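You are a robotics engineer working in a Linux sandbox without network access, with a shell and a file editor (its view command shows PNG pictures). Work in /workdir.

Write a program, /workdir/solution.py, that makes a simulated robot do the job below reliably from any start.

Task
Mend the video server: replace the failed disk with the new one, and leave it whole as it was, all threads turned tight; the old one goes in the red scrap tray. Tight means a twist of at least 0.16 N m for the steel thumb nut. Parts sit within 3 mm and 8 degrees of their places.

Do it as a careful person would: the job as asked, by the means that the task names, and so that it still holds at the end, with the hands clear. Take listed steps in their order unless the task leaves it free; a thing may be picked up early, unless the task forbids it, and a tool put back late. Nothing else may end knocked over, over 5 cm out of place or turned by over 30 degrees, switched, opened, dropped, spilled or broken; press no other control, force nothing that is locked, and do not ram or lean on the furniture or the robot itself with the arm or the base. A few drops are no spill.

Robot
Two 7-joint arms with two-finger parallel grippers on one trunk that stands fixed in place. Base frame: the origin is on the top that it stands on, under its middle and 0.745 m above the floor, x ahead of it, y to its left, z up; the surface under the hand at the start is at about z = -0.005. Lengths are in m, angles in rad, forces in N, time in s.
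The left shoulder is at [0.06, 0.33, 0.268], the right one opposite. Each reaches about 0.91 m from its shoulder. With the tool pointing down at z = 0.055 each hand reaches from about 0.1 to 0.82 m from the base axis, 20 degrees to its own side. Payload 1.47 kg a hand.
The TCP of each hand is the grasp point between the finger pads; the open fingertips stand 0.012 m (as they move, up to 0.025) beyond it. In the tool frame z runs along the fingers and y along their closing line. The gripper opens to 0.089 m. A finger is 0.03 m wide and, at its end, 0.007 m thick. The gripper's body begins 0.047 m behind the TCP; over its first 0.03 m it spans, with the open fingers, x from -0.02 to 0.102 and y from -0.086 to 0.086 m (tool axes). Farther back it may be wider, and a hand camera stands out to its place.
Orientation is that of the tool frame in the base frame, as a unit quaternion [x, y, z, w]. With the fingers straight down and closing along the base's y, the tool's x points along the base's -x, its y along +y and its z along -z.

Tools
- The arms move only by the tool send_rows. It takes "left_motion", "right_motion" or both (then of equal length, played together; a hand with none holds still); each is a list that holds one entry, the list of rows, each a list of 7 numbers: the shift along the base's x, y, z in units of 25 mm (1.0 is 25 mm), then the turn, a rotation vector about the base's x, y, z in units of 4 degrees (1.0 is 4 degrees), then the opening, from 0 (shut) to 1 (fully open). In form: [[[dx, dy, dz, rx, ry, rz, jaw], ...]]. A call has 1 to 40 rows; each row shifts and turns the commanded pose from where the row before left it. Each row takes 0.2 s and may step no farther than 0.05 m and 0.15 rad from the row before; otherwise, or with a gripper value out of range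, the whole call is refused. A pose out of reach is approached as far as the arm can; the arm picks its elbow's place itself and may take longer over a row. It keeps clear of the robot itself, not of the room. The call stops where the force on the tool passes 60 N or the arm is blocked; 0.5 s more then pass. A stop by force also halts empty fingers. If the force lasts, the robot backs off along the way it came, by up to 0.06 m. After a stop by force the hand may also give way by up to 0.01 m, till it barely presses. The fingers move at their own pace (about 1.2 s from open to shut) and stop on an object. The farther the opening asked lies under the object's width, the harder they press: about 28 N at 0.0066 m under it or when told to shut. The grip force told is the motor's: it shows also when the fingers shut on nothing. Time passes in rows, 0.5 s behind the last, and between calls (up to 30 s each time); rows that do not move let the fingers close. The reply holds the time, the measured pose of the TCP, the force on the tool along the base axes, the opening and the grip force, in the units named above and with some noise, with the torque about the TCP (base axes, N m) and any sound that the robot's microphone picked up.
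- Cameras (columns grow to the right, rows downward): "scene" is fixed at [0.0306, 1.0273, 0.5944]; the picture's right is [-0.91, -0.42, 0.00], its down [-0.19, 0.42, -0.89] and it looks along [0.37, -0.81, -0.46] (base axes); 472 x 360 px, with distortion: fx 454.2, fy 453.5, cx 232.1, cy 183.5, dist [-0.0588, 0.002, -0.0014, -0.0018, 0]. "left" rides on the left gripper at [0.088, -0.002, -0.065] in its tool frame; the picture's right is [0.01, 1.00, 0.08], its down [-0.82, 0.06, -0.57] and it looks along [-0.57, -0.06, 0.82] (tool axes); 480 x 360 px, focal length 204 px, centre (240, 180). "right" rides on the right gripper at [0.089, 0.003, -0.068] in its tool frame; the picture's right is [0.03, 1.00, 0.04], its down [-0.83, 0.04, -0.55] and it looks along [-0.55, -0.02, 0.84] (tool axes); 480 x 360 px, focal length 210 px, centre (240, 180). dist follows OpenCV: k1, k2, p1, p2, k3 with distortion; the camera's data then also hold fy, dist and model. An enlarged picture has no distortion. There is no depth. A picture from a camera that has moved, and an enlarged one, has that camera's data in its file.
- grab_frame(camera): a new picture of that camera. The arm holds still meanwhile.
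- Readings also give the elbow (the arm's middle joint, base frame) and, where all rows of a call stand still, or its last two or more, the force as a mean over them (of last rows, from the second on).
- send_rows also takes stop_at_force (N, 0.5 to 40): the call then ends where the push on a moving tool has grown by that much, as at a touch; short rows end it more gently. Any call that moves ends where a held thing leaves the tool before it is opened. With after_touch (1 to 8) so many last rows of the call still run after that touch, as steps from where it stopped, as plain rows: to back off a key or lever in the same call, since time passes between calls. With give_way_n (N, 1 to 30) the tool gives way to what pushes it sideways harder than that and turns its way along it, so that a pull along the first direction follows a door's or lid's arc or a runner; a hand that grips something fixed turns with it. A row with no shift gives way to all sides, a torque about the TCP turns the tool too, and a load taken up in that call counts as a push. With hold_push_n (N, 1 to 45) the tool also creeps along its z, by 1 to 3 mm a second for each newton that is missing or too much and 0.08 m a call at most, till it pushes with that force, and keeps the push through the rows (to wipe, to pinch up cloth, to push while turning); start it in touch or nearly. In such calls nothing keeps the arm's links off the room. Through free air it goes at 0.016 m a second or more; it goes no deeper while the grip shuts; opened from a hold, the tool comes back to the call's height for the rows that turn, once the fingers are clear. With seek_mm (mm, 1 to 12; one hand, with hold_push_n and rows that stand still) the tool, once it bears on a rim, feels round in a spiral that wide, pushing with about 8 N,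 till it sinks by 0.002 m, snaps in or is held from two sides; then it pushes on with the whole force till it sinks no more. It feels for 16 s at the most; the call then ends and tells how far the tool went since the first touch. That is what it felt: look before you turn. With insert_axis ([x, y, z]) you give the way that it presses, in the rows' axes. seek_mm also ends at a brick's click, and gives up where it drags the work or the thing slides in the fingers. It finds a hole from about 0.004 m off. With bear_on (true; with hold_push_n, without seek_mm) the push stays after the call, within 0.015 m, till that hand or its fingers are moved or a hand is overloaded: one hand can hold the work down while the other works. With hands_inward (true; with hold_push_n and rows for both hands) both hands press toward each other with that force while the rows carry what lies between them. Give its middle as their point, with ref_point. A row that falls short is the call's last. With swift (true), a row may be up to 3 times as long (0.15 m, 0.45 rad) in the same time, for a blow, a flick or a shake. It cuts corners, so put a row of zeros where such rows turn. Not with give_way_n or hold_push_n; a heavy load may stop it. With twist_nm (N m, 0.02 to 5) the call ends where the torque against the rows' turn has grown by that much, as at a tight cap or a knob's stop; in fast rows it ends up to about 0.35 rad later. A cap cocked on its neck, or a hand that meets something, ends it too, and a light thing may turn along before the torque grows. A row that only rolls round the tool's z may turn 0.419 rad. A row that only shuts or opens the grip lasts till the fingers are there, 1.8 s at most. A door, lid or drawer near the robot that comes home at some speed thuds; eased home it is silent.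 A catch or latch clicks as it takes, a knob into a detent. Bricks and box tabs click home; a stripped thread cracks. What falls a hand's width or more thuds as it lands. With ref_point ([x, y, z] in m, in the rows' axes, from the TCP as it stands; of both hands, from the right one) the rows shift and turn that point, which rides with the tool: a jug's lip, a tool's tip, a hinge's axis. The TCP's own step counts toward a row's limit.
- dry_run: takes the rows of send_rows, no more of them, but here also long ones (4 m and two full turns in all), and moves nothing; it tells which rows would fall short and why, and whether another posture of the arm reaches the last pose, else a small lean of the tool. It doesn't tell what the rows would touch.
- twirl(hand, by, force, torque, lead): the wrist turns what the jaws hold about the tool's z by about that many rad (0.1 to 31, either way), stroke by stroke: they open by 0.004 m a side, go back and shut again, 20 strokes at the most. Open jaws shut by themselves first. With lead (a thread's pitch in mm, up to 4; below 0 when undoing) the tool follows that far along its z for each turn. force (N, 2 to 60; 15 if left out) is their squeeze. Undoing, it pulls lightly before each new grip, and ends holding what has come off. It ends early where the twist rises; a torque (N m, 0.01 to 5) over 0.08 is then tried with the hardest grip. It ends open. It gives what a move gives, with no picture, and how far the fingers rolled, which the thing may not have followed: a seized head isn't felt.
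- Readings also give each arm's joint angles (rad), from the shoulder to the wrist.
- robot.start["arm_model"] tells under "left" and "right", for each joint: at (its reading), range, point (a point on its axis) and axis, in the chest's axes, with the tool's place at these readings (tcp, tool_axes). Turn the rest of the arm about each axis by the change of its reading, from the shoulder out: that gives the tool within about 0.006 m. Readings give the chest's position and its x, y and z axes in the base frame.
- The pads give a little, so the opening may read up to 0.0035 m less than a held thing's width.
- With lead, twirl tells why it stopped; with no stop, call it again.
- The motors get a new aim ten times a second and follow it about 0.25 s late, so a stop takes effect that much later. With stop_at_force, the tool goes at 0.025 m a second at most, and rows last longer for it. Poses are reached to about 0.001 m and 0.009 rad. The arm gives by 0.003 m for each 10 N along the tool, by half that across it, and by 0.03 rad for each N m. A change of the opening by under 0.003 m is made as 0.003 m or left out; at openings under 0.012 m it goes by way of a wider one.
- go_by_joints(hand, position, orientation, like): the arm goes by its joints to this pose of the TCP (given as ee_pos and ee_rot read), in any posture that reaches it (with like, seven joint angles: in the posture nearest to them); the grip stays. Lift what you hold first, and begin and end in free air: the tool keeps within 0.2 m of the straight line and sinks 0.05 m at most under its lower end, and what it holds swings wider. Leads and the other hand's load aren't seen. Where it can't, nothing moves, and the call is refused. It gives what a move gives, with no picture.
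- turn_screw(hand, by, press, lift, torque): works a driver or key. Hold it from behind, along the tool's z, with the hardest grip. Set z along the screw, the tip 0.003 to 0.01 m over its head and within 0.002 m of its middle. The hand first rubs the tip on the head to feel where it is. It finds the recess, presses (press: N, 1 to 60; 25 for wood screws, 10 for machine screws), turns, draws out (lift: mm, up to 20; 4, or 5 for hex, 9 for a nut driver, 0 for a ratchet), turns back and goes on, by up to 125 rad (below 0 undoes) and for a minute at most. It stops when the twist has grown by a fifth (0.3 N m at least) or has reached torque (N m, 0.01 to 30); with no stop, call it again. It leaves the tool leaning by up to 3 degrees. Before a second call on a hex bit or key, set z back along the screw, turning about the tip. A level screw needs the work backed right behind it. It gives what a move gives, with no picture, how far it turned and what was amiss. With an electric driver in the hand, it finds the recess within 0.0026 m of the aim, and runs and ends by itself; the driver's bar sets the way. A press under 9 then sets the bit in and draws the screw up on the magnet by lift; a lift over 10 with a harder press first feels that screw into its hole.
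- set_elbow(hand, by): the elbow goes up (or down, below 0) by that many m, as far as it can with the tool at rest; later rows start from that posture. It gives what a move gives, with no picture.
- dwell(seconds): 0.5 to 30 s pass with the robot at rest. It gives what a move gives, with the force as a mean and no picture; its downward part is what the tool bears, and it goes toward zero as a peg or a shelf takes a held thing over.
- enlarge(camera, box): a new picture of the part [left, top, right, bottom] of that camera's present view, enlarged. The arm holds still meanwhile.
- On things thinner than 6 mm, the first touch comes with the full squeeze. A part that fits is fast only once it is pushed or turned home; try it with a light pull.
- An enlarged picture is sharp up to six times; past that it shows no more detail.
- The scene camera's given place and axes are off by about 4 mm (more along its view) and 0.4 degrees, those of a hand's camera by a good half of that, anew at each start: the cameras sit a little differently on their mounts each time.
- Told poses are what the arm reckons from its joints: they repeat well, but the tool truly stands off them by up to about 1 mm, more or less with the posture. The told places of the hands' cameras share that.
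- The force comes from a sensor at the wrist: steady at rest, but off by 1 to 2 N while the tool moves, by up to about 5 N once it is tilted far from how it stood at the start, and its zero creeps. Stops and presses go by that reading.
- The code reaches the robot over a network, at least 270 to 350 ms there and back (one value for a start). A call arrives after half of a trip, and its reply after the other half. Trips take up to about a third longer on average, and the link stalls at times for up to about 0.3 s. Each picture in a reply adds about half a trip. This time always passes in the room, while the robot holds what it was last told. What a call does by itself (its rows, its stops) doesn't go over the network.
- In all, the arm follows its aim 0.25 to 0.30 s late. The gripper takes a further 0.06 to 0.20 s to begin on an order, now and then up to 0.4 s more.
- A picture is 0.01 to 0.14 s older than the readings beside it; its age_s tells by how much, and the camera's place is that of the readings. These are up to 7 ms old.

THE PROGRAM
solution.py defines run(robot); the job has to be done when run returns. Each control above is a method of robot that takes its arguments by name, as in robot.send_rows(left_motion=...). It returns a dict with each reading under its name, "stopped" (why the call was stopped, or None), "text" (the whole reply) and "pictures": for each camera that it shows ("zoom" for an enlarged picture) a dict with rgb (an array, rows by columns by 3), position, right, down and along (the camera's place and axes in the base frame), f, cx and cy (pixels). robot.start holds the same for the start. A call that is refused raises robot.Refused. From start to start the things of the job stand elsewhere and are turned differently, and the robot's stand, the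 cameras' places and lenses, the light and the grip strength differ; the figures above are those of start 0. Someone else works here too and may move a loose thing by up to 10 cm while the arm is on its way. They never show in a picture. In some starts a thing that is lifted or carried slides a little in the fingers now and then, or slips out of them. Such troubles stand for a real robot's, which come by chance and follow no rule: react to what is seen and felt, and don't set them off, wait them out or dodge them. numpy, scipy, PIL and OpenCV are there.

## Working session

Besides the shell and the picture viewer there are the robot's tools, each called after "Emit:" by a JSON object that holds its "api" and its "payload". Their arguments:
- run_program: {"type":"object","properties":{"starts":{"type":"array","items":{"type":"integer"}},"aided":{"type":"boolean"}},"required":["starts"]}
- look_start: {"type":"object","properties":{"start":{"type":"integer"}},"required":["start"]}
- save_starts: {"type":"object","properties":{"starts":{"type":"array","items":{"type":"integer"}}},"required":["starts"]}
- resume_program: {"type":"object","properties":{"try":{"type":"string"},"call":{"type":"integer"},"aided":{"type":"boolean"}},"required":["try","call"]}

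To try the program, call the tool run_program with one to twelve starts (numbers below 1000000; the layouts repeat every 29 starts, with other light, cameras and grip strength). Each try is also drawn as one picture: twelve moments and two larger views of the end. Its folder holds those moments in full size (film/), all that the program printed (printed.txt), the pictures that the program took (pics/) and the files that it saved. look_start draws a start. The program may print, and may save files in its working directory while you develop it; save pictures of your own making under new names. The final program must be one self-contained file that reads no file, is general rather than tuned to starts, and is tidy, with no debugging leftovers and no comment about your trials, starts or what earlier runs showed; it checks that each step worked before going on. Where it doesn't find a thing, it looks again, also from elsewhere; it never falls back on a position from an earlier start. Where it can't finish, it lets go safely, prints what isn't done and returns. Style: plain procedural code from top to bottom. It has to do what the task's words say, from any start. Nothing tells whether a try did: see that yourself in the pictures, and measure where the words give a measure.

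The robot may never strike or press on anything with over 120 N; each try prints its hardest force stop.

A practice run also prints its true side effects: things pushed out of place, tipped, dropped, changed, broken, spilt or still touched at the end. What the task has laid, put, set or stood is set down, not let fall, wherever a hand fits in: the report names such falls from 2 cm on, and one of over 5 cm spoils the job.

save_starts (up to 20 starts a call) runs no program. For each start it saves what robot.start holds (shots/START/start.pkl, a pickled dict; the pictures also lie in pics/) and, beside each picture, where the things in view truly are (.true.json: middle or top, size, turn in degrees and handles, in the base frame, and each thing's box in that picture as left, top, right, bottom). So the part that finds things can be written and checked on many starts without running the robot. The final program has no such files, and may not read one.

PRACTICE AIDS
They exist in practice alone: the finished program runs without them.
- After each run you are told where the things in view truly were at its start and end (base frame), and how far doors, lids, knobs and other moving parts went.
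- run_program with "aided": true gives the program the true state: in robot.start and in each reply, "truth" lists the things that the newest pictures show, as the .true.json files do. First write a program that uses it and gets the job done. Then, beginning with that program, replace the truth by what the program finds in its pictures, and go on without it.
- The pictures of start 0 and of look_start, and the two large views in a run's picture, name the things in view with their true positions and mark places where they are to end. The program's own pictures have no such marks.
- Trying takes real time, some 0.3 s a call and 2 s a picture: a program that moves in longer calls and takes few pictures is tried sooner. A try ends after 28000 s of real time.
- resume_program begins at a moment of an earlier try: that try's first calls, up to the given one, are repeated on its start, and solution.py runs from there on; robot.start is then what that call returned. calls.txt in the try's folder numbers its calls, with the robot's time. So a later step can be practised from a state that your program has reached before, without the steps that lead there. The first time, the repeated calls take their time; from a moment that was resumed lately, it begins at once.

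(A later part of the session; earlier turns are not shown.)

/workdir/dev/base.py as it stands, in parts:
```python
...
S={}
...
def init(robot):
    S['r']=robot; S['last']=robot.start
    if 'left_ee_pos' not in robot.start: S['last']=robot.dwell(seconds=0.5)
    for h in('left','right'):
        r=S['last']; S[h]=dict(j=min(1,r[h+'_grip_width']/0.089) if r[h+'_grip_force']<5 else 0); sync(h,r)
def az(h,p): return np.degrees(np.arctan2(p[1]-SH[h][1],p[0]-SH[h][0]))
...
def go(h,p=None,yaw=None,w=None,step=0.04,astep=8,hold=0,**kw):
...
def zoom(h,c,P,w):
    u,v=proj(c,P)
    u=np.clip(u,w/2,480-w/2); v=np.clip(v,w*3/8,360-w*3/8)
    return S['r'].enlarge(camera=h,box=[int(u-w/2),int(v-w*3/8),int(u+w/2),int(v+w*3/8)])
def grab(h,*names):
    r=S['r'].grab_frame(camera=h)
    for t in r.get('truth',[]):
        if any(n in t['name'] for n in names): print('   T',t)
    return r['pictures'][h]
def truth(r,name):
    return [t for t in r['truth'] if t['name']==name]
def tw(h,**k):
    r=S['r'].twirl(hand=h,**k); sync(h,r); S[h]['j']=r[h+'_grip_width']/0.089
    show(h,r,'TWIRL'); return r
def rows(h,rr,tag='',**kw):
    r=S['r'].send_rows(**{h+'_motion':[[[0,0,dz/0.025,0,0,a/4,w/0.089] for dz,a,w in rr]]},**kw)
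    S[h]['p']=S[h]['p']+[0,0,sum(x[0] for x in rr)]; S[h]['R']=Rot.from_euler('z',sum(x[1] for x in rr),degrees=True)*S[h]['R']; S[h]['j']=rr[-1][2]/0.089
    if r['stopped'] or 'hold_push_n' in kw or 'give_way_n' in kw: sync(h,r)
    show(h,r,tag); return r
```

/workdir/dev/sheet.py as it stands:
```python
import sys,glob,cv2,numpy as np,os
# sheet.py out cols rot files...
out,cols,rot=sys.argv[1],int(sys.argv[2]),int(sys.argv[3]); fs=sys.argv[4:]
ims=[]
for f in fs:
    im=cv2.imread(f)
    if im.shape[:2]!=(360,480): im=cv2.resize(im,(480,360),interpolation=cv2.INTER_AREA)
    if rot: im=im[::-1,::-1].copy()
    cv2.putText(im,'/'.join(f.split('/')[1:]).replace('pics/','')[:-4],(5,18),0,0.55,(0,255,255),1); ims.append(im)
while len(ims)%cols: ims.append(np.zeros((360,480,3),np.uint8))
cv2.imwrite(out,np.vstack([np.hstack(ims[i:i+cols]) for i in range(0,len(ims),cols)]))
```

View /workdir/dev/s.png

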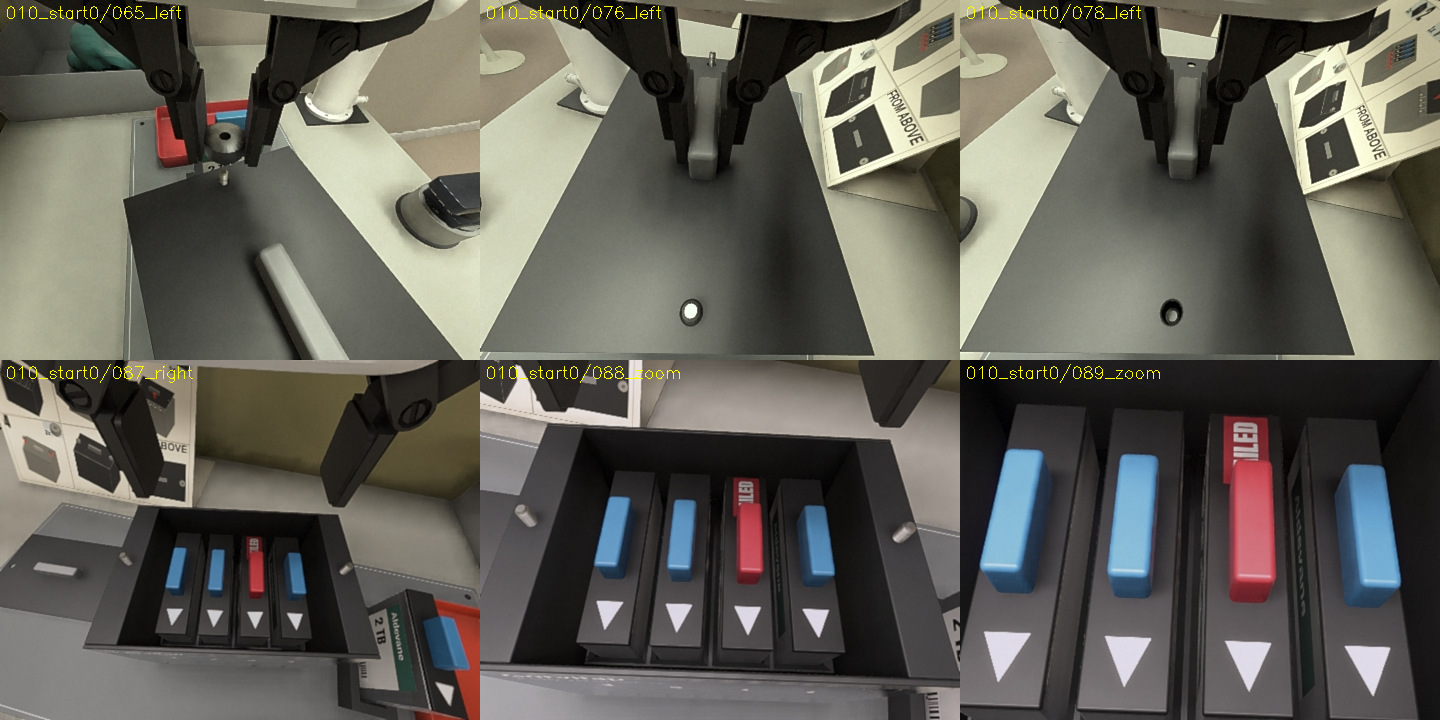

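```bash
cd /workdir && tail -4 runs/010_start0/calls.txt; cat dev/base.py > solution.py; cat >> solution.py <<'E'
def run(robot):
    init(robot)
    h='right'; b=[0.360,0.080]
    go(h,b+[0.23],17,w=0.021,hold=2)
    go(h,b+[0.192],step=0.005,stop_at_force=4)
    go(h,w=0)
    c=grab(h); zoom(h,c,b+[0.17],240)
    for i in range(5): go(h,S[h]['p']+[0,0,0.003])
    go(h,b+[0.39],step=0.02)
    c=grab(h,'failed'); zoom(h,c,b+[0.2],160)
    go('left',[0.3,0.27,0.27],-60)
    c=grab('left'); zoom('left',c,b+[0.2],160)
    go('left',[0.33,0.45,0.26],100)
    go(h,[0.373,-0.237,0.39],-30)
    go(h,[0.373,-0.237,0.2])
    go(h,[0.373,-0.237,0.17],step=0.002,stop_at_force=6)
    go(h,w=0.04)
    go(h,[0.373,-0.237,0.27])
    c=grab(h,'failed')
    go(h,[0.43,0.10,0.26],17,w=0.089)
    c=grab(h); zoom(h,c,b+[0.15],200); zoom(h,c,b+[0.02],80)
    n=[0.359,-0.093]
    go(h,n+[0.26],5,w=0.03)
    go(h,n+[0.18],step=0.02)
    go(h,w=0)
    c=grab(h)
    go(h,n+[0.19])
    go(h,n+[0.39],step=0.02)
    c=grab(h,'new'); zoom(h,c,n+[0.03],80)
    go(h,b+[0.39],17)
    c=grab(h,'new'); zoom(h,c,b+[0.2],160)
E
```

```text
64 361.7 s send_rows
65 362.0 s grab_frame
66 362.4 s enlarge
67 362.9 s enlarge
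```

Emit:
{"api": "resume_program", "payload": {"try": "010_start0", "call": 64, "aided": true}}

```text
start 0: the program ran to its end; ended at 421 s after 38 calls; force stops 0; side effects: nvr disk2 is still touched; picture: runs/011_start0/film.png
truly, at the start (base frame, m): server lid middle [0.355, 0.097, 0.202], turned -73.0 degrees; new disk middle [0.359, -0.093, 0.089], turned -85.0 degrees; steel thumb nut middle [0.328, 0.187, 0.201], turned -73.0 degrees; steel thumb nut middle [0.382, 0.007, 0.201], turned -73.0 degrees; red scrap tray top [0.373, -0.237, 0.009], turned 96.0 degrees; video server middle [0.355, 0.097, 0.104], turned -73.0 degrees; grey kitting board middle [0.34, 0.096, 0.02], turned -84.0 degrees
truly, at the end (base frame, m): server lid middle [0.355, 0.099, 0.202], turned -73.0 degrees; new disk middle [0.36, 0.08, 0.299], turned -73.0 degrees; steel thumb nut middle [0.46, 0.301, 0.013], turned -135.0 degrees; steel thumb nut middle [0.485, 0.45, 0.007], turned -70.0 degrees; red scrap tray top [0.373, -0.237, 0.009], turned 96.0 degrees; video server middle [0.355, 0.097, 0.104], turned -73.0 degrees; server leaflet middle [0.603, 0.474, 0.127], turned -84.0 degrees; grey kitting board middle [0.34, 0.096, 0.02], turned -84.0 degrees

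369 r  [360.4, 80.1, 242.0] 16.9 F [-0.1, 0.1, -0.1] T [-0.02, -0.02, 0.01] w 0.0 22.0 q [0.88, 0.06, -2.49] 
370 r  [360.4, 80.4, 245.0] 16.9 F [-0.4, 0.0, 0.2] T [-0.01, -0.06, 0.0] w 0.0 21.9 q [0.88, 0.06, -2.49] 
371 r  [360.0, 80.0, 248.1] 16.9 F [-0.3, 0.0, 0.2] T [0.0, -0.06, 0.0] w 0.0 21.2 q [0.88, 0.06, -2.49] 
372 r  [359.9, 80.1, 251.3] 16.9 F [-0.2, 0.0, 0.2] T [-0.02, -0.04, 0.0] w 0.0 22.0 q [0.88, 0.06, -2.49] 
373 r  [360.0, 79.9, 254.4] 16.9 F [-0.4, 0.0, 0.3] T [-0.02, -0.06, 0.01] w 0.0 22.0 q [0.88, 0.06, -2.49] 
375 r  [359.6, 80.3, 389.5] 16.9 F [-0.1, -0.1, 0.2] T [0.01, -0.02, 0.0] w 0.0 21.5 q [0.86, 0.08, -2.49] 
383 l  [298.4, 268.4, 269.9] -59.7 F [0.5, 0.0, 0.3] T [-0.01, 0.09, 0.0] w 0.0449 0.1 q [-0.46, 0.48, 1.89] 
390 l  [329.9, 448.5, 260.5] 100.0 F [0.1, 0.1, 0.1] T [-0.01, 0.03, 0.0] w 0.0449 0.1 q [0.32, -0.56, -1.42] 
393 r  [372.4, -235.4, 390.5] -30.1 F [-0.3, 0.4, 0.1] T [-0.05, -0.05, 0.0] w 0.0 21.8 q [0.58, -0.2, -2.22] 
395 r  [372.4, -236.4, 200.0] -30.1 F [-0.2, 0.1, 0.4] T [-0.03, -0.04, 0.0] w 0.0 21.8 q [0.56, -0.25, -2.21] 
400 r  [372.3, -236.3, 170.0] -30.1 F [-0.4, 0.1, 0.1] T [-0.01, -0.06, 0.0] w 0.0 21.8 q [0.56, -0.27, -2.22] 
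401 r  [371.5, -236.6, 170.1] -30.1 F [-0.3, -0.1, 0.2] T [0.01, -0.06, 0.01] w 0.04 0.1 q [0.56, -0.27, -2.22] 
403 r  [371.5, -236.8, 269.6] -30.1 F [-0.2, 0.0, 0.1] T [0.01, -0.04, 0.0] w 0.04 0.0 q [0.57, -0.23, -2.21] 
406 r  [428.6, 101.1, 260.1] 16.8 F [-0.3, -0.1, 0.1] T [0.02, -0.06, -0.01] w 0.0889 0.1 q [0.85, 0.02, -2.57] 
410 r  [357.7, -93.0, 259.6] 5.0 F [-0.5, -0.2, 0.1] T [0.03, -0.07, 0.01] w 0.0299 0.0 q [0.78, -0.1, -2.53] 
411 r  [357.7, -93.4, 179.6] 5.0 F [-0.1, 0.0, 0.1] T [-0.01, -0.02, 0.0] w 0.0299 0.1 q [0.78, -0.1, -2.54] 
413 r  [357.8, -93.1, 180.0] 5.2 F [-0.1, 0.2, 1.0] T [-0.07, 0.21, 0.0] w 0.0121 27.8 q [0.78, -0.1, -2.54] 
415 r  [357.7, -93.8, 188.1] 5.0 F [0.1, 0.7, -5.8] T [0.07, -0.01, 0.04] w 0.0121 27.8 q [0.78, -0.1, -2.54] 
417 r  [357.8, -93.0, 389.6] 5.0 F [-0.4, -0.1, -5.9] T [0.01, -0.06, 0.01] w 0.0121 28.1 q [0.78, -0.08, -2.53] 
   T {'name': 'new disk', 'centre': [0.359, -0.093, 0.299], 'size': [0.026, 0.104, 0.169], 'yaw': -85.0, 'tilt': 0, 'foot_top_z': [0.215, 0.384]}
420 r  [359.0, 80.2, 389.2] 16.9 F [0.2, 0.4, -4.8] T [-0.11, 0.03, 0.01] w 0.0121 28.3 q [0.88, 0.07, -2.49] 
   T {'name': 'new disk', 'centre': [0.36, 0.081, 0.299], 'size': [0.026, 0.104, 0.169], 'yaw': -73.0, 'tilt': 0, 'foot_top_z': [0.214, 0.384]}
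```

```bash
cd /workdir; d=$(ls -d runs/* | tail -1); cut -c1-230 $d/printed.txt | head -24; python3 dev/sheet.py dev/s.png 4 1 $(ls $d/pics/*.png | grep -v /000_)
```

```text
364 r  [361.7, 80.6, 239.0] 16.8 F [-0.7, -2.6, 13.2] T [-0.26, 0.03, 0.05] w 0.022 2.3 q [0.89, 0.05, -2.49] 
365 r  [360.7, 79.8, 239.1] 16.9 F [0.2, -0.2, 1.2] T [-0.02, -0.04, 0.01] w 0.0209 0.0 q [0.89, 0.06, -2.49] stopped in row 2 (right hand): the force on the tool changed by as much as was asked; the commanded pose now l
367 r  [360.1, 80.3, 238.9] 16.9 F [-0.1, 0.2, 0.3] T [-0.03, -0.02, 0.0] w 0.0 22.0 q [0.88, 0.06, -2.49] 
369 r  [360.4, 80.1, 242.0] 16.9 F [-0.1, 0.1, -0.1] T [-0.02, -0.02, 0.01] w 0.0 22.0 q [0.88, 0.06, -2.49] 
370 r  [360.4, 80.4, 245.0] 16.9 F [-0.4, 0.0, 0.2] T [-0.01, -0.06, 0.0] w 0.0 21.9 q [0.88, 0.06, -2.49] 
371 r  [360.0, 80.0, 248.1] 16.9 F [-0.3, 0.0, 0.2] T [0.0, -0.06, 0.0] w 0.0 21.2 q [0.88, 0.06, -2.49] 
372 r  [359.9, 80.1, 251.3] 16.9 F [-0.2, 0.0, 0.2] T [-0.02, -0.04, 0.0] w 0.0 22.0 q [0.88, 0.06, -2.49] 
373 r  [360.0, 79.9, 254.4] 16.9 F [-0.4, 0.0, 0.3] T [-0.02, -0.06, 0.01] w 0.0 22.0 q [0.88, 0.06, -2.49] 
375 r  [359.6, 80.3, 389.5] 16.9 F [-0.1, -0.1, 0.2] T [0.01, -0.02, 0.0] w 0.0 21.5 q [0.86, 0.08, -2.49] 
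383 l  [298.4, 268.4, 269.9] -59.7 F [0.5, 0.0, 0.3] T [-0.01, 0.09, 0.0] w 0.0449 0.1 q [-0.46, 0.48, 1.89] 
390 l  [329.9, 448.5, 260.5] 100.0 F [0.1, 0.1, 0.1] T [-0.01, 0.03, 0.0] w 0.0449 0.1 q [0.32, -0.56, -1.42] 
393 r  [372.4, -235.4, 390.5] -30.1 F [-0.3, 0.4, 0.1] T [-0.05, -0.05, 0.0] w 0.0 21.8 q [0.58, -0.2, -2.22] 
395 r  [372.4, -236.4, 200.0] -30.1 F [-0.2, 0.1, 0.4] T [-0.03, -0.04, 0.0] w 0.0 21.8 q [0.56, -0.25, -2.21] 
400 r  [372.3, -236.3, 170.0] -30.1 F [-0.4, 0.1, 0.1] T [-0.01, -0.06, 0.0] w 0.0 21.8 q [0.56, -0.27, -2.22] 
401 r  [371.5, -236.6, 170.1] -30.1 F [-0.3, -0.1, 0.2] T [0.01, -0.06, 0.01] w 0.04 0.1 q [0.56, -0.27, -2.22] 
403 r  [371.5, -236.8, 269.6] -30.1 F [-0.2, 0.0, 0.1] T [0.01, -0.04, 0.0] w 0.04 0.0 q [0.57, -0.23, -2.21] 
406 r  [428.6, 101.1, 260.1] 16.8 F [-0.3, -0.1, 0.1] T [0.02, -0.06, -0.01] w 0.0889 0.1 q [0.85, 0.02, -2.57] 
410 r  [357.7, -93.0, 259.6] 5.0 F [-0.5, -0.2, 0.1] T [0.03, -0.07, 0.01] w 0.0299 0.0 q [0.78, -0.1, -2.53] 
411 r  [357.7, -93.4, 179.6] 5.0 F [-0.1, 0.0, 0.1] T [-0.01, -0.02, 0.0] w 0.0299 0.1 q [0.78, -0.1, -2.54] 
413 r  [357.8, -93.1, 180.0] 5.2 F [-0.1, 0.2, 1.0] T [-0.07, 0.21, 0.0] w 0.0121 27.8 q [0.78, -0.1, -2.54] 
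415 r  [357.7, -93.8, 188.1] 5.0 F [0.1, 0.7, -5.8] T [0.07, -0.01, 0.04] w 0.0121 27.8 q [0.78, -0.1, -2.54] 
417 r  [357.8, -93.0, 389.6] 5.0 F [-0.4, -0.1, -5.9] T [0.01, -0.06, 0.01] w 0.0121 28.1 q [0.78, -0.08, -2.53] 
   T {'name': 'new disk', 'centre': [0.359, -0.093, 0.299], 'size': [0.026, 0.104, 0.169], 'yaw': -85.0, 'tilt': 0, 'foot_top_z': [0.215, 0.384]}
420 r  [359.0, 80.2, 389.2] 16.9 F [0.2, 0.4, -4.8] T [-0.11, 0.03, 0.01] w 0.0121 28.3 q [0.88, 0.07, -2.49] 
```

View /workdir/dev/s.png

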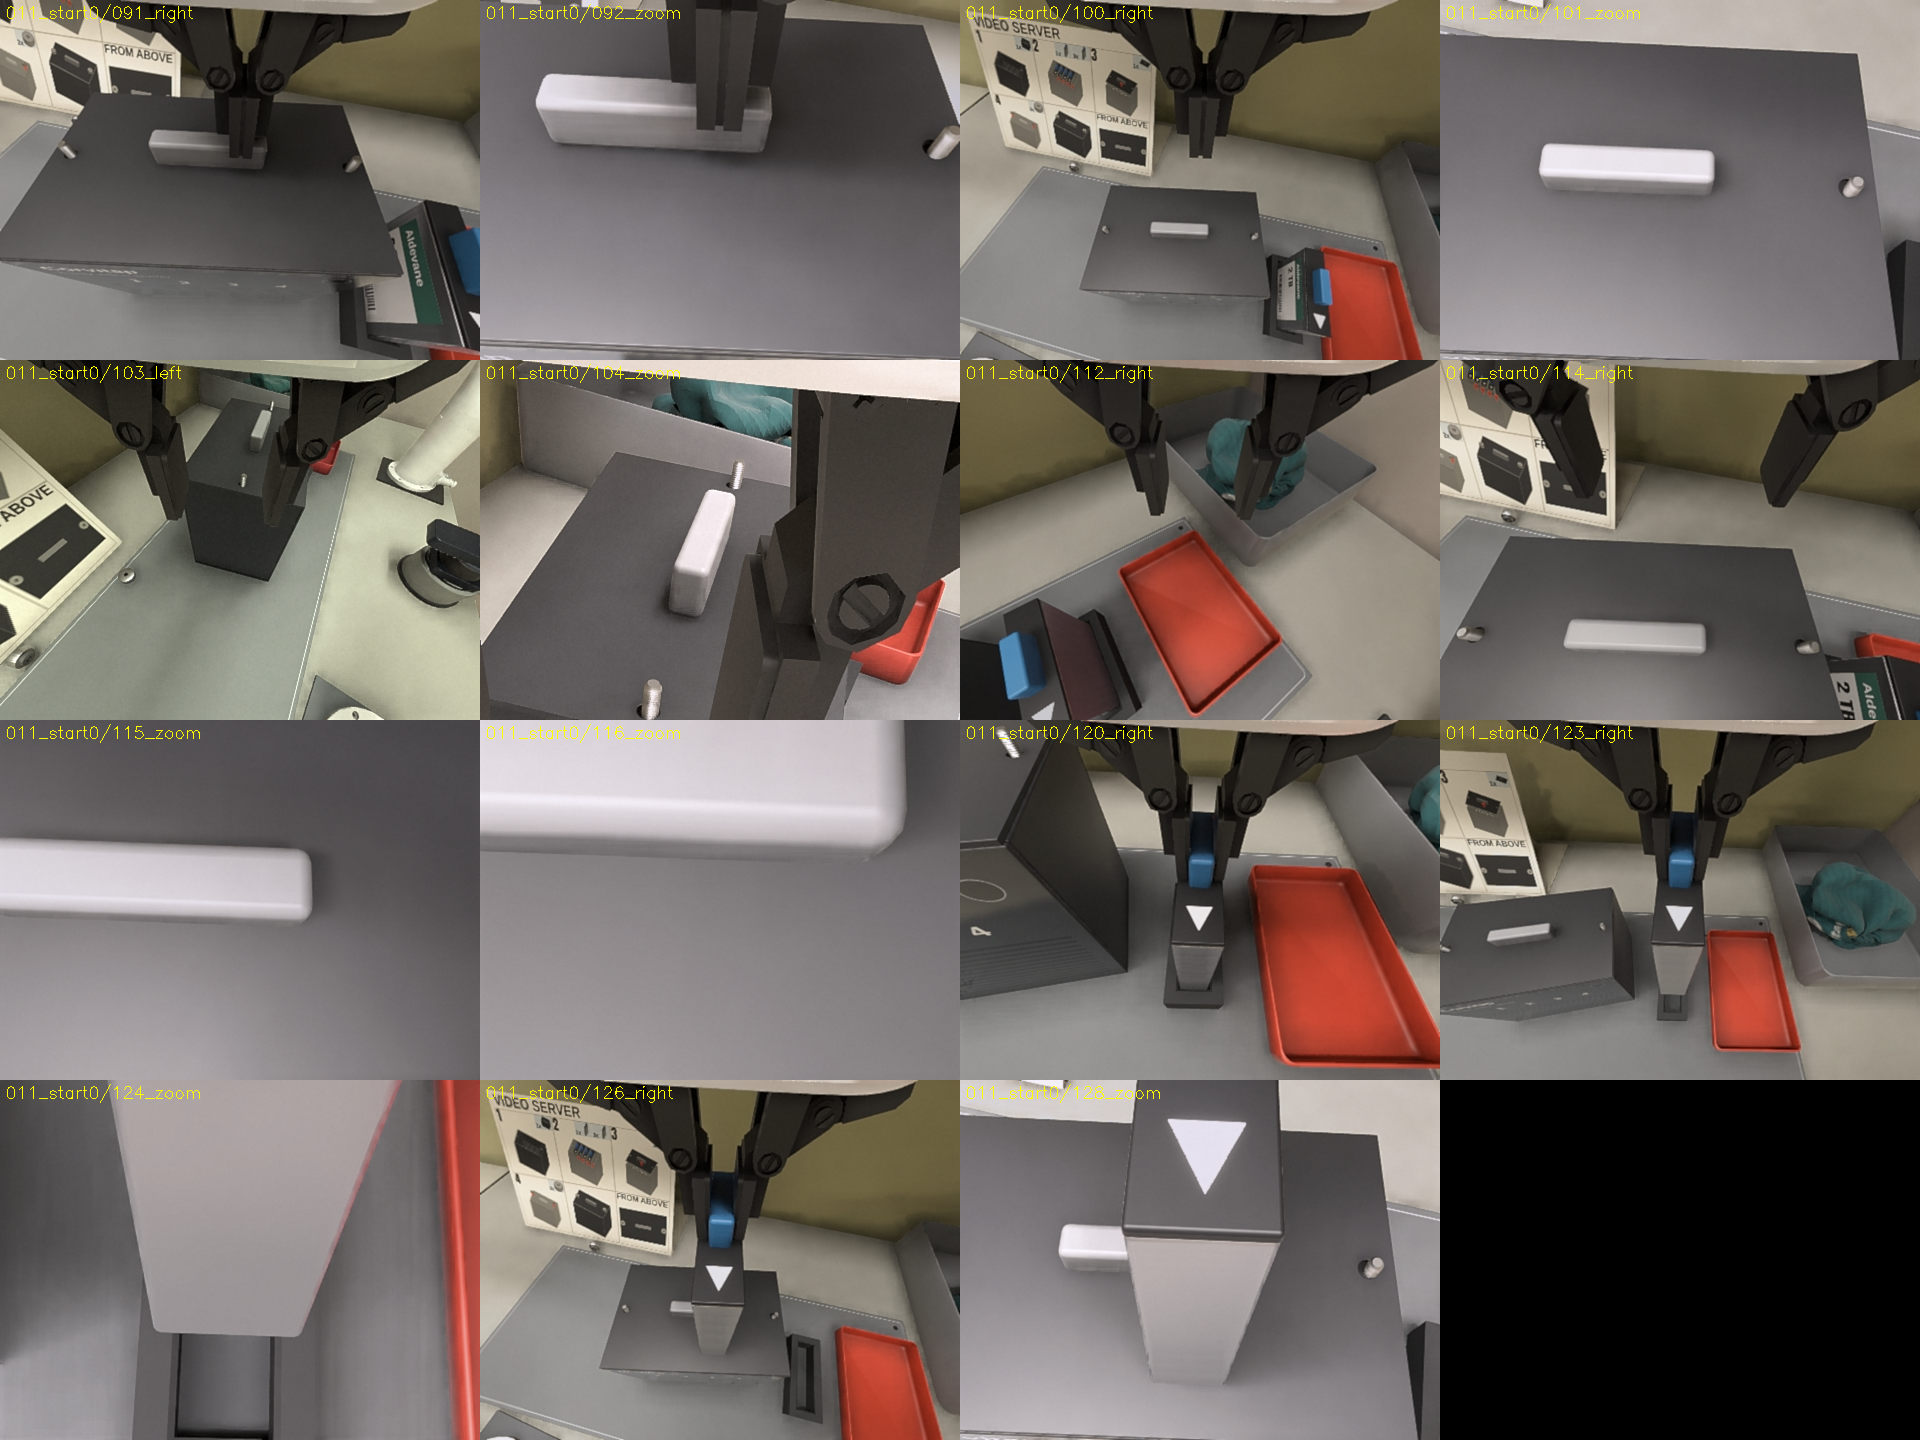

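```bash
cd /workdir && cat dev/base.py > solution.py; cat >> solution.py <<'E'
def find(h,name,near=None):
    r=S['r'].grab_frame(camera=h); S['pic']=r['pictures'][h]
    T=[t for t in r['truth'] if t['name']==name and 'centre' in t]
    if near is not None: T.sort(key=lambda t:np.linalg.norm(np.array(t['centre'][:2])-near[:2]))
    print('   T',name,[(t['centre'],t['yaw'],t['tilt']) for t in T])
    return T[0]
def P(xy,z): return np.array([xy[0],xy[1],z])
def carry(h,*a,**k):
    r=go(h,*a,**k)
    if r[h+'_grip_width']<0.005:
        S['r'].dwell(seconds=2); grab('scene',''); raise RuntimeError('slip')
    return r
def run(robot):
    init(robot); L,R='left','right'
    tray=[t for t in truth(robot.start,'red scrap tray') if 'top' in t][0]
    nd=truth(robot.start,'new disk')[0]
    go(R,[0.33,-0.3,0.33],-40)
    go(L,[0.34,0.08,0.37],0)
    s=find(L,'video server'); C=np.array(s['centre'][:2]); Z=s['foot_top_z'][0]; yaw=s['yaw']+90
    X=np.array([np.cos(np.radians(yaw)),np.sin(np.radians(yaw))]); Y=np.array([-X[1],X[0]])
    studs=[C+0.094*Y,C-0.094*Y]; parks=[C+0.21*Y+0.11*X,C+0.27*Y+0.11*X]
    n=11; A=250
    for p,pk in zip(studs,parks):
        a=az(L,p)
        go(L,P(p,Z+0.255),a+55,w=0.04); c=grab(L); zoom(L,c,P(p,Z+0.2),80)
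        go(L,P(p,Z+0.217))
        for k in range(12):
            r=rows(L,([(-0.0015,0,0)] if k>7 else [])+([(0,0,0.034)]+[(0,-A/n,0.034)]*n if k else [])+[(0,0,0)]+[(0.001*A/360/n,A/n,0)]*n+([(0.0015,0,0),(0,0,0)] if k>6 else []))
            if k>6 and r['left_wrist_force'][2]>-1.0: break
        go(L,S[L]['p']+[0,0,0.012],step=0.004,stop_at_force=5)
        c=grab(L); zoom(L,c,P(p,Z+0.21),120)
        carry(L,P(p,Z+0.25),120)
        carry(L,P(pk,Z+0.25)); carry(L,P(pk,Z+0.04))
        go(L,P(pk,Z+0.02),step=0.002,stop_at_force=3); go(L,w=0.045); go(L,P(pk,Z+0.255))
    go(L,P(C,Z+0.255),yaw+90); grab(L)
    go(L,P(C-0.01*Y,Z+0.216)); go(L,w=0); grab(L)
    carry(L,P(C-0.01*Y,Z+0.24),step=0.006)
    lp=C+0.27*Y
    carry(L,P(lp,Z+0.24)); carry(L,P(lp,Z+0.04))
    go(L,P(lp,Z+0.02),step=0.002,stop_at_force=3); go(L,w=0.045); go(L,P(lp+0.05*Y,Z+0.15))
    go(R,P(C,Z+0.285),yaw)
    b=np.array(find(R,'failed disk')['centre'][:2]); zoom(R,S['pic'],P(C,Z+0.17),200)
    go(R,P(b,Z+0.225),yaw,w=0.021,hold=2)
    go(R,P(b,Z+0.187),step=0.005,stop_at_force=4); go(R,w=0)
    c=grab(R)
    for i in range(5): go(R,S[R]['p']+[0,0,0.003])
    carry(R,P(b,Z+0.385),step=0.02); find(R,'video server')
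    t=np.array(tray['top'][:2])
    carry(R,P(t,Z+0.385),-30); carry(R,P(t,Z+0.195))
    go(R,P(t,Z+0.165),step=0.002,stop_at_force=6); go(R,w=0.04); go(R,P(t,Z+0.27)); find(R,'failed disk')
    go(R,P(b+0.06*X,Z+0.255),yaw); c=grab(R); zoom(R,c,P(b,Z+0.14),200); zoom(R,c,P(b,Z+0.02),100)
    d=np.array(nd['centre'][:2])
    go(R,P(d,Z+0.255),nd['yaw']+90,w=0.03); nd=find(R,'new disk'); d=np.array(nd['centre'][:2])
    go(R,P(d,Z+0.175),step=0.02); go(R,w=0); grab(R)
    carry(R,P(d,Z+0.385),step=0.02)
    carry(R,P(b,Z+0.385),yaw); e=np.array(find(R,'new disk')['centre'][:2])-b
    carry(R,P(b-e,Z+0.35))
    for z in (0.32,0.29,0.25,0.2,0.18): go(R,P(b-e,Z+z),step=0.005,stop_at_force=10)
    find(R,'new disk')
    go(R,P(b-e,Z+0.17),step=0.002,stop_at_force=35); find(R,'new disk')
    go(R,w=0.021); go(R,P(b,Z+0.285)); go(R,P(C,Z+0.285),w=0.089); find(R,'new disk'); zoom(R,S['pic'],P(C,Z+0.17),200)
    go(R,[0.33,-0.3,0.33],-40)
    go(L,P(lp,Z+0.12)); l=find(L,'server lid'); lp=np.array(l['centre'][:2]); ly=np.radians(l['yaw']+180); g=lp-0.01*np.array([np.cos(ly),np.sin(ly)])
    go(L,P(g,Z+0.06),l['yaw']+180); go(L,P(g,Z+0.031)); go(L,w=0)
    carry(L,P(g,Z+0.24)); carry(L,P(C-0.01*Y,Z+0.24),yaw+90); e=np.array(find(L,'server lid')['centre'][:2])-C
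    go(L,P(C-0.01*Y-e,Z+0.234)); grab(L)
    go(L,P(C-0.01*Y-e,Z+0.21),step=0.002,stop_at_force=4); go(L,w=0.045); go(L,P(C,Z+0.255)); find(L,'server lid')
    for i,(p,pk) in enumerate(zip(studs,parks)):
        a=az(L,p)
        go(L,P(pk,Z+0.255),120,w=0.045); go(L,P(pk,Z+0.08)); pk=np.array(find(L,'steel thumb nut',pk)['centre'][:2]); zoom(L,S['pic'],P(pk,Z+0.012),80)
        go(L,P(pk,Z+0.06)); go(L,P(pk,Z+0.029)); go(L,w=0)
        carry(L,P(pk,Z+0.25)); carry(L,P(p,Z+0.25),a+305); e=np.array(find(L,'steel thumb nut',p)['centre'][:2])-p; zoom(L,S['pic'],P(p,Z+0.21),120)
        go(L,P(p-e,Z+0.232))
        go(L,P(p-e,Z+0.215),step=0.002,stop_at_force=3); find(L,'steel thumb nut',p)
        rows(L,[(-0.001,0,0),(0,0,0)])
        for k in range(12 if i==0 else 7):
            r=rows(L,([(0,0,0.034)]+[(0,A/n,0.034)]*n+[(0,0,0)] if k else [])+[(-0.001*A/360/n,-A/n,0)]*n,twist_nm=0.1)
            if k in(0,3,6): find(L,'steel thumb nut',p)
            if r['stopped']: break
        find(L,'steel thumb nut',p)
        if i==0:
            for k in range(4):
                r=rows(L,[(0,-2,0),(0,0,0)])
                if abs(r['left_ft_torque'][2])>0.25: break
        else: print(tw(L,by=15,force=20,torque=0.25,lead=1.0)['text'][-250:])
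        go(L,w=0.045); go(L,P(p,Z+0.255)); find(L,'steel thumb nut',p)
    go(L,[0.33,0.35,0.36],90)
E
cp solution.py dev/aided1.py
```

```text
(no output)
```

Emit:
{"api": "run_program", "payload": {"starts": [1,2,3], "aided": true}}

```text
start 1: the program ran to its end; ended at 527 s after 184 calls; force stops 0; side effects: none; picture: runs/012_start1/film.png
truly, at the start (base frame, m): server lid middle [0.377, 0.136, 0.202], turned -98.0 degrees; new disk middle [0.352, -0.056, 0.09], turned 85.0 degrees; steel thumb nut middle [0.391, 0.229, 0.201], turned -98.0 degrees; steel thumb nut middle [0.364, 0.043, 0.201], turned -98.0 degrees; red scrap tray top [0.34, -0.2, 0.009], turned 88.0 degrees; video server middle [0.377, 0.136, 0.105], turned -98.0 degrees; grey kitting board middle [0.367, 0.134, 0.02], turned -95.0 degrees; red scrap tray middle [0.34, -0.2, 0.022], turned 88.0 degrees
truly, at the end (base frame, m): server lid middle [0.376, 0.135, 0.202], turned -98.0 degrees; steel thumb nut middle [0.39, 0.229, 0.202], turned 27.0 degrees; steel thumb nut middle [0.364, 0.043, 0.201], turned -80.0 degrees; failed disk middle [0.34, -0.2, 0.094], turned -120.0 degrees; red scrap tray middle [0.34, -0.2, 0.022], turned 88.0 degrees; video server middle [0.377, 0.136, 0.105], turned -98.0 degrees; teal t-shirt middle [0.502, -0.485, 0.04], its own corners (two of the hem, then the upper outer ends) [[0.491, -0.613, 0.001], [0.481, -0.471, 0.0], [0.621, -0.594, 0.0], [0.436, -0.555, 0.0]], the middle of its top edge [0.545, -0.355, 0.004], 13% lying open; grey tote middle [0.523, -0.486, 0.039], turned -5.0 degrees; grey kitting board middle [0.367, 0.133, 0.02], turned -95.0 degrees
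3 F [0.0, -0.5, -0.5] T [0.07, 0.0, 0.0] w 0.0238 28.0 q [0.5, 0.25, 2.15] 
410 l  [364.2, 40.3, 231.1] -98.3 F [-0.3, -0.7, 0.1] T [0.15, -0.03, 0.01] w 0.0238 27.5 q [0.5, 0.25, 2.15] stopped in row 5 (left hand): the force on the tool changed by as much as was asked; the commanded pose now li
   T steel thumb nut [([0.364, 0.043, 0.211], 3.0, 0), ([0.39, 0.23, 0.202], 26.0, 0)]
412 l  [363.8, 40.4, 229.6] -98.3 F [0.0, -0.9, -0.5] T [0.14, 0.0, 0.0] w 0.0238 28.2 q [0.5, 0.25, 2.15] 
416 l  [366.4, 43.3, 226.8] 11.9 F [5.1, 3.5, -4.4] T [0.07, -0.3, 0.01] w 0.0231 28.0 q [0.77, -0.01, -2.17] 
   T steel thumb nut [([0.364, 0.043, 0.207], 114.0, 0), ([0.39, 0.229, 0.202], 27.0, 0)]
424 l  [366.4, 43.1, 228.3] 11.9 F [3.6, 4.7, 0.3] T [0.26, -0.22, 0.0] w 0.0241 27.8 q [0.69, 0.06, -2.19] 
432 l  [366.5, 43.0, 227.1] 11.9 F [3.6, 4.3, -0.2] T [0.1, -0.18, 0.01] w 0.0238 28.0 q [0.65, 0.1, -2.19] 
440 l  [366.6, 42.9, 226.2] 11.7 F [3.8, 4.2, -0.1] T [0.33, -0.16, 0.01] w 0.0231 28.2 q [0.61, 0.13, -2.2] 
   T steel thumb nut [([0.364, 0.043, 0.205], 85.0, 0), ([0.39, 0.229, 0.202], 27.0, 0)]
449 l  [366.8, 42.8, 225.2] 11.8 F [3.9, 4.9, -0.1] T [0.16, -0.2, 0.0] w 0.0241 27.4 q [0.59, 0.15, -2.2] 
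456 l  [366.2, 42.7, 224.1] 12.0 F [4.0, 5.0, 0.1] T [0.1, -0.03, 0.01] w 0.0238 27.5 q [0.58, 0.17, -2.2] 
464 l  [366.6, 42.7, 223.5] 11.9 F [3.5, 5.4, 1.8] T [0.17, -0.04, 0.0] w 0.0231 27.8 q [0.57, 0.18, -2.2] 
   T steel thumb nut [([0.364, 0.043, 0.203], 55.0, 0), ([0.39, 0.229, 0.202], 27.0, 0)]
   T steel thumb nut [([0.364, 0.042, 0.203], 55.0, 0), ([0.39, 0.229, 0.202], 27.0, 0)]
521 l TWIRL [364.1, 42.3, 220.0] 112.6 F [-0.3, -0.3, -0.3] T [0.05, -0.05, 0.0] w 0.0353 0.1 q [0.42, 0.32, -0.46] fingers rolled: 8.255|strokes: 6|stopped: the twist at the wrist rose to the torque asked for
511, -2.152]
right_elbow: [-0.078, -0.414, 0.5179]
chest position: [0.0001, -0.0001, 0.2678]
chest axes: [[1.0, 0.0, 0.0], [0.0, 1.0, 0.0], [0.0, 0.0, 1.0]]
fingers rolled: 8.255
strokes: 6
stopped: the twist at the wrist rose to the torque asked for
522 l  [364.1, 42.4, 220.0] 112.6 F [-0.2, -0.6, -0.5] T [0.1, -0.03, 0.0] w 0.0452 0.1 q [0.42, 0.32, -0.47] 
524 l  [363.9, 43.5, 260.2] 112.6 F [-0.4, -0.4, -0.6] T [0.07, -0.06, 0.0] w 0.0452 0.0 q [0.42, 0.31, -0.48] 
   T steel thumb nut [([0.364, 0.043, 0.201], -80.0, 0), ([0.39, 0.229, 0.202], 27.0, 0)]
527 l  [329.6, 350.3, 359.7] 90.0 F [-0.2, -0.7, -0.5] T [0.09, -0.02, 0.01] w 0.0452 0.0 q [0.31, -0.24, -1.45]

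start 2: the program ran to its end; ended at 528 s after 186 calls; force stops 0; side effects: none; picture: runs/012_start2/film.png
truly, at the start (base frame, m): server lid middle [0.325, 0.114, 0.203], turned -86.0 degrees; new disk middle [0.32, -0.104, 0.091], turned 90.0 degrees; steel thumb nut middle [0.319, 0.208, 0.202], turned -86.0 degrees; steel thumb nut middle [0.331, 0.02, 0.202], turned -86.0 degrees; red scrap tray top [0.309, -0.252, 0.01], turned 90.0 degrees; video server middle [0.325, 0.114, 0.106], turned -86.0 degrees; grey kitting board middle [0.32, 0.086, 0.021], turned -90.0 degrees; red scrap tray middle [0.309, -0.252, 0.023], turned 90.0 degrees
truly, at the end (base frame, m): server lid middle [0.324, 0.114, 0.203], turned -86.0 degrees; steel thumb nut middle [0.319, 0.209, 0.202], turned 1.0 degrees; steel thumb nut middle [0.331, 0.021, 0.202], turned -133.0 degrees; failed disk middle [0.31, -0.251, 0.094], turned -120.0 degrees; red scrap tray top [0.309, -0.252, 0.01], turned 90.0 degrees; red scrap tray middle [0.309, -0.252, 0.023], turned 90.0 degrees; video server middle [0.325, 0.115, 0.106], turned -86.0 degrees; teal t-shirt middle [0.506, -0.519, 0.041], its own corners (two of the hem, then the upper outer ends) [[0.505, -0.647, 0.002], [0.483, -0.507, 0.001], [0.632, -0.618, 0.001], [0.445, -0.595, 0.001]], the middle of its top edge [0.537, -0.386, 0.004], 13% lying open; server leaflet middle [0.611, 0.448, 0.129], turned -89.0 degrees; grey tote middle [0.526, -0.518, 0.039], turned 0.0 degrees
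6 F [0.8, -0.5, -0.6] T [0.06, 0.12, 0.01] w 0.0237 27.5 q [0.5, 0.33, 2.12] 
424 l  [330.9, 21.6, 229.6] -103.6 F [0.4, -0.4, 0.0] T [0.1, 0.13, 0.0] w 0.0237 27.3 q [0.5, 0.33, 2.12] stopped in row 6 (left hand): the force on the tool changed by as much as was asked; the commanded pose now li
   T steel thumb nut [([0.331, 0.021, 0.208], -112.0, 0), ([0.319, 0.208, 0.202], 1.0, 0)]
426 l  [331.0, 21.6, 229.6] -103.6 F [-2.0, -0.3, 1.9] T [0.09, 0.17, 0.01] w 0.0237 27.9 q [0.5, 0.33, 2.12] 
429 l  [329.7, 20.5, 228.9] 6.1 F [-3.5, -0.9, 3.7] T [0.07, 0.2, 0.01] w 0.0237 28.1 q [0.84, 0.01, -2.19] 
   T steel thumb nut [([0.331, 0.021, 0.207], -3.0, 0), ([0.319, 0.208, 0.202], 1.0, 0)]
437 l  [329.7, 20.5, 226.6] 6.0 F [-3.0, -1.6, 0.7] T [0.05, 0.18, 0.01] w 0.0237 27.6 q [0.78, 0.07, -2.2] 
444 l  [330.2, 20.6, 225.9] 6.1 F [-4.1, -2.0, 0.8] T [0.05, 0.14, 0.01] w 0.024 27.7 q [0.78, 0.07, -2.2] 
452 l  [329.7, 20.7, 224.1] 5.8 F [-3.6, -1.1, 0.9] T [0.01, 0.16, 0.01] w 0.0237 28.1 q [0.73, 0.11, -2.21] 
   T steel thumb nut [([0.331, 0.021, 0.205], -34.0, 0), ([0.319, 0.208, 0.202], 1.0, 0)]
460 l  [329.7, 20.8, 223.6] 6.2 F [-4.4, -0.4, 3.1] T [0.07, 0.13, 0.01] w 0.0237 27.7 q [0.7, 0.14, -2.21] 
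467 l  [329.6, 20.9, 222.2] 6.2 F [-3.9, 0.0, 1.3] T [0.07, 0.08, 0.02] w 0.024 28.3 q [0.68, 0.16, -2.21] 
476 l  [330.0, 20.7, 221.0] 6.1 F [-3.3, -1.8, 0.5] T [0.13, 0.12, 0.01] w 0.0232 27.9 q [0.67, 0.17, -2.21] 
   T steel thumb nut [([0.331, 0.021, 0.203], -66.0, 0), ([0.319, 0.209, 0.202], 1.0, 0)]
   T steel thumb nut [([0.331, 0.021, 0.203], -66.0, 0), ([0.319, 0.209, 0.202], 1.0, 0)]
521 l TWIRL [330.8, 20.8, 219.2] -177.6 F [0.9, -1.1, -0.3] T [0.16, 0.14, 0.0] w 0.0352 0.1 q [0.37, 0.46, 0.81] fingers rolled: 7.261|strokes: 5|stopped: the twist at the wrist rose to the torque asked for
.206, 1.527, -2.08]
right_elbow: [-0.069, -0.4331, 0.516]
chest position: [-0.0, 0.0, 0.268]
chest axes: [[1.0, 0.0, 0.0], [0.0, 1.0, 0.0], [0.0, 0.0, 1.0]]
fingers rolled: 7.261
strokes: 5
stopped: the twist at the wrist rose to the torque asked for
522 l  [330.8, 20.8, 219.2] -177.6 F [0.9, -1.0, -0.4] T [0.13, 0.15, 0.0] w 0.0451 0.0 q [0.37, 0.46, 0.81] 
524 l  [331.3, 20.8, 261.2] -177.6 F [0.8, -0.7, -0.2] T [0.09, 0.13, 0.0] w 0.0451 0.1 q [0.36, 0.45, 0.8] 
   T steel thumb nut [([0.331, 0.021, 0.202], -133.0, 0), ([0.319, 0.209, 0.202], 1.0, 0)]
528 l  [330.3, 351.3, 359.3] 90.2 F [0.5, -1.1, -0.3] T [0.15, 0.09, 0.0] w 0.0451 0.1 q [0.51, -0.36, -1.34]

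start 3: the program ran to its end; ended at 467 s after 176 calls; force stops 0; side effects: none; picture: runs/012_start3/film.png
truly, at the start (base frame, m): server lid middle [0.335, 0.076, 0.204], turned -83.0 degrees; new disk middle [0.346, -0.143, 0.092], turned 93.0 degrees; steel thumb nut middle [0.323, 0.169, 0.203], turned -83.0 degrees; steel thumb nut middle [0.347, -0.017, 0.203], turned -83.0 degrees; red scrap tray top [0.361, -0.269, 0.012], turned 95.0 degrees; video server middle [0.335, 0.076, 0.107], turned -83.0 degrees; red scrap tray middle [0.361, -0.269, 0.026], turned 95.0 degrees; brass thumb nut middle [0.425, -0.234, 0.745], turned -87.0 degrees; relay middle [0.422, -0.164, 0.751], turned -87.0 degrees; green kitting board middle [0.522, 0.056, 0.737], turned -87.0 degrees; grey kitting board middle [0.337, 0.047, 0.022], turned -87.0 degrees; battery strap middle [0.5, -0.236, 0.749], turned -87.0 degrees
truly, at the end (base frame, m): server lid middle [0.323, 0.053, 0.204], turned -83.0 degrees; steel thumb nut middle [0.283, 0.122, 0.203], turned -9.0 degrees; steel thumb nut middle [0.33, -0.006, 0.203], turned -9.0 degrees; failed disk middle [0.362, -0.269, 0.096], turned -120.0 degrees; red scrap tray top [0.361, -0.269, 0.012], turned 95.0 degrees; red scrap tray middle [0.361, -0.269, 0.026], turned 95.0 degrees; server leaflet middle [0.614, 0.39, 0.13], turned -87.0 degrees; video server middle [0.324, 0.053, 0.107], turned -83.0 degrees; brass thumb nut middle [0.425, -0.234, 0.745], turned -87.0 degrees; teal t-shirt middle [0.55, -0.549, 0.042], its own corners (two of the hem, then the upper outer ends) [[0.555, -0.678, 0.003], [0.526, -0.539, 0.003], [0.681, -0.642, 0.003], [0.492, -0.628, 0.003]], the middle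 of its top edge [0.575, -0.415, 0.006], 13% lying open
119.0, 0), ([0.307, 0.134, 0.216], -8.0, 4)]
394 l  [411.8, 357.6, 66.8] 119.5 F [-0.1, -0.3, -0.4] T [0.04, 0.0, 0.03] w 0.0445 0.0 q [0.29, -0.38, -1.1] 
395 l  [412.2, 357.4, 36.5] 119.5 F [-0.1, -0.2, -0.4] T [0.0, 0.0, 0.03] w 0.0445 0.0 q [0.3, -0.38, -1.16] 
397 l  [412.2, 357.4, 36.4] 119.5 F [0.1, -0.2, -0.3] T [0.0, 0.0, 0.03] w 0.0242 28.1 q [0.3, -0.38, -1.16] 
399 l  [411.6, 357.2, 257.4] 119.5 F [0.2, 0.0, -1.0] T [-0.02, 0.05, 0.03] w 0.0242 27.2 q [0.27, -0.3, -1.02] 
403 l  [346.0, -18.6, 257.6] -106.1 F [0.3, 0.3, -0.7] T [-0.05, 0.05, 0.02] w 0.0242 27.7 q [0.17, 0.68, 2.12] 
   T steel thumb nut [([0.345, -0.019, 0.236], -107.0, 0), ([0.307, 0.134, 0.216], -8.0, 4)]
405 l  [347.5, -17.3, 239.5] -106.3 F [0.1, 0.0, -0.5] T [-0.02, 0.04, 0.03] w 0.0242 28.2 q [0.17, 0.69, 2.12] 
408 l  [347.6, -17.2, 227.0] -106.3 F [-0.3, -0.1, 0.2] T [0.0, 0.02, 0.04] w 0.0242 27.3 q [0.17, 0.69, 2.12] stopped in row 9 (left hand): the force on the tool changed by as much as was asked; the commanded pose now li
   T steel thumb nut [([0.347, -0.018, 0.206], -107.0, 0), ([0.307, 0.134, 0.216], -8.0, 4)]
410 l  [347.8, -17.2, 226.9] -106.3 F [0.2, 0.2, 1.6] T [-0.02, 0.05, 0.03] w 0.0242 27.8 q [0.17, 0.69, 2.12] 
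411 l  [352.4, -16.0, 227.2] -130.1 F [0.0, -0.2, 1.1] T [0.01, 0.07, 0.03] w 0.0242 27.8 q [0.2, 0.66, 1.7] stopped in row 3 (left hand): the torque grew by the amount asked; the commanded pose is now the measured one
   T steel thumb nut [([0.352, -0.016, 0.206], -131.0, 0), ([0.306, 0.132, 0.216], -10.0, 4)]
   T steel thumb nut [([0.352, -0.017, 0.206], -131.0, 0), ([0.306, 0.132, 0.216], -10.0, 4)]
461 l TWIRL [356.4, -14.0, 227.3] 159.4 F [0.0, 0.1, -0.8] T [-0.04, 0.02, 0.03] w 0.0 21.5 q [1.38, -0.52, 0.51] fingers rolled: 4.381|strokes: 3|stopped: the grip shut on nothing
806, -0.419, 2.339, -0.298, 1.571, -1.965]
right_elbow: [-0.0529, -0.469, 0.5052]
chest position: [0.0, 0.0001, 0.2679]
chest axes: [[1.0, 0.0, 0.0], [0.0, 1.0, 0.0], [0.0, 0.0, 1.0]]
fingers rolled: 4.381
strokes: 3
stopped: the grip shut on nothing
462 l  [356.2, -13.9, 226.8] 159.4 F [0.5, 1.4, -0.5] T [0.02, 0.08, 0.01] w 0.0452 0.1 q [1.38, -0.51, 0.53] 
463 l  [344.8, -17.7, 262.5] 159.3 F [0.1, -0.2, -0.2] T [0.01, 0.03, 0.02] w 0.0452 0.0 q [1.38, -0.48, 0.57] 
   T steel thumb nut [([0.33, -0.006, 0.203], -9.0, 0), ([0.283, 0.122, 0.203], -9.0, 0)]
466 l  [329.6, 350.0, 359.5] 89.7 F [-0.1, -0.1, -0.6] T [0.0, -0.01, 0.04] w 0.0452 0.1 q [1.25, -0.64, -0.85]
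```

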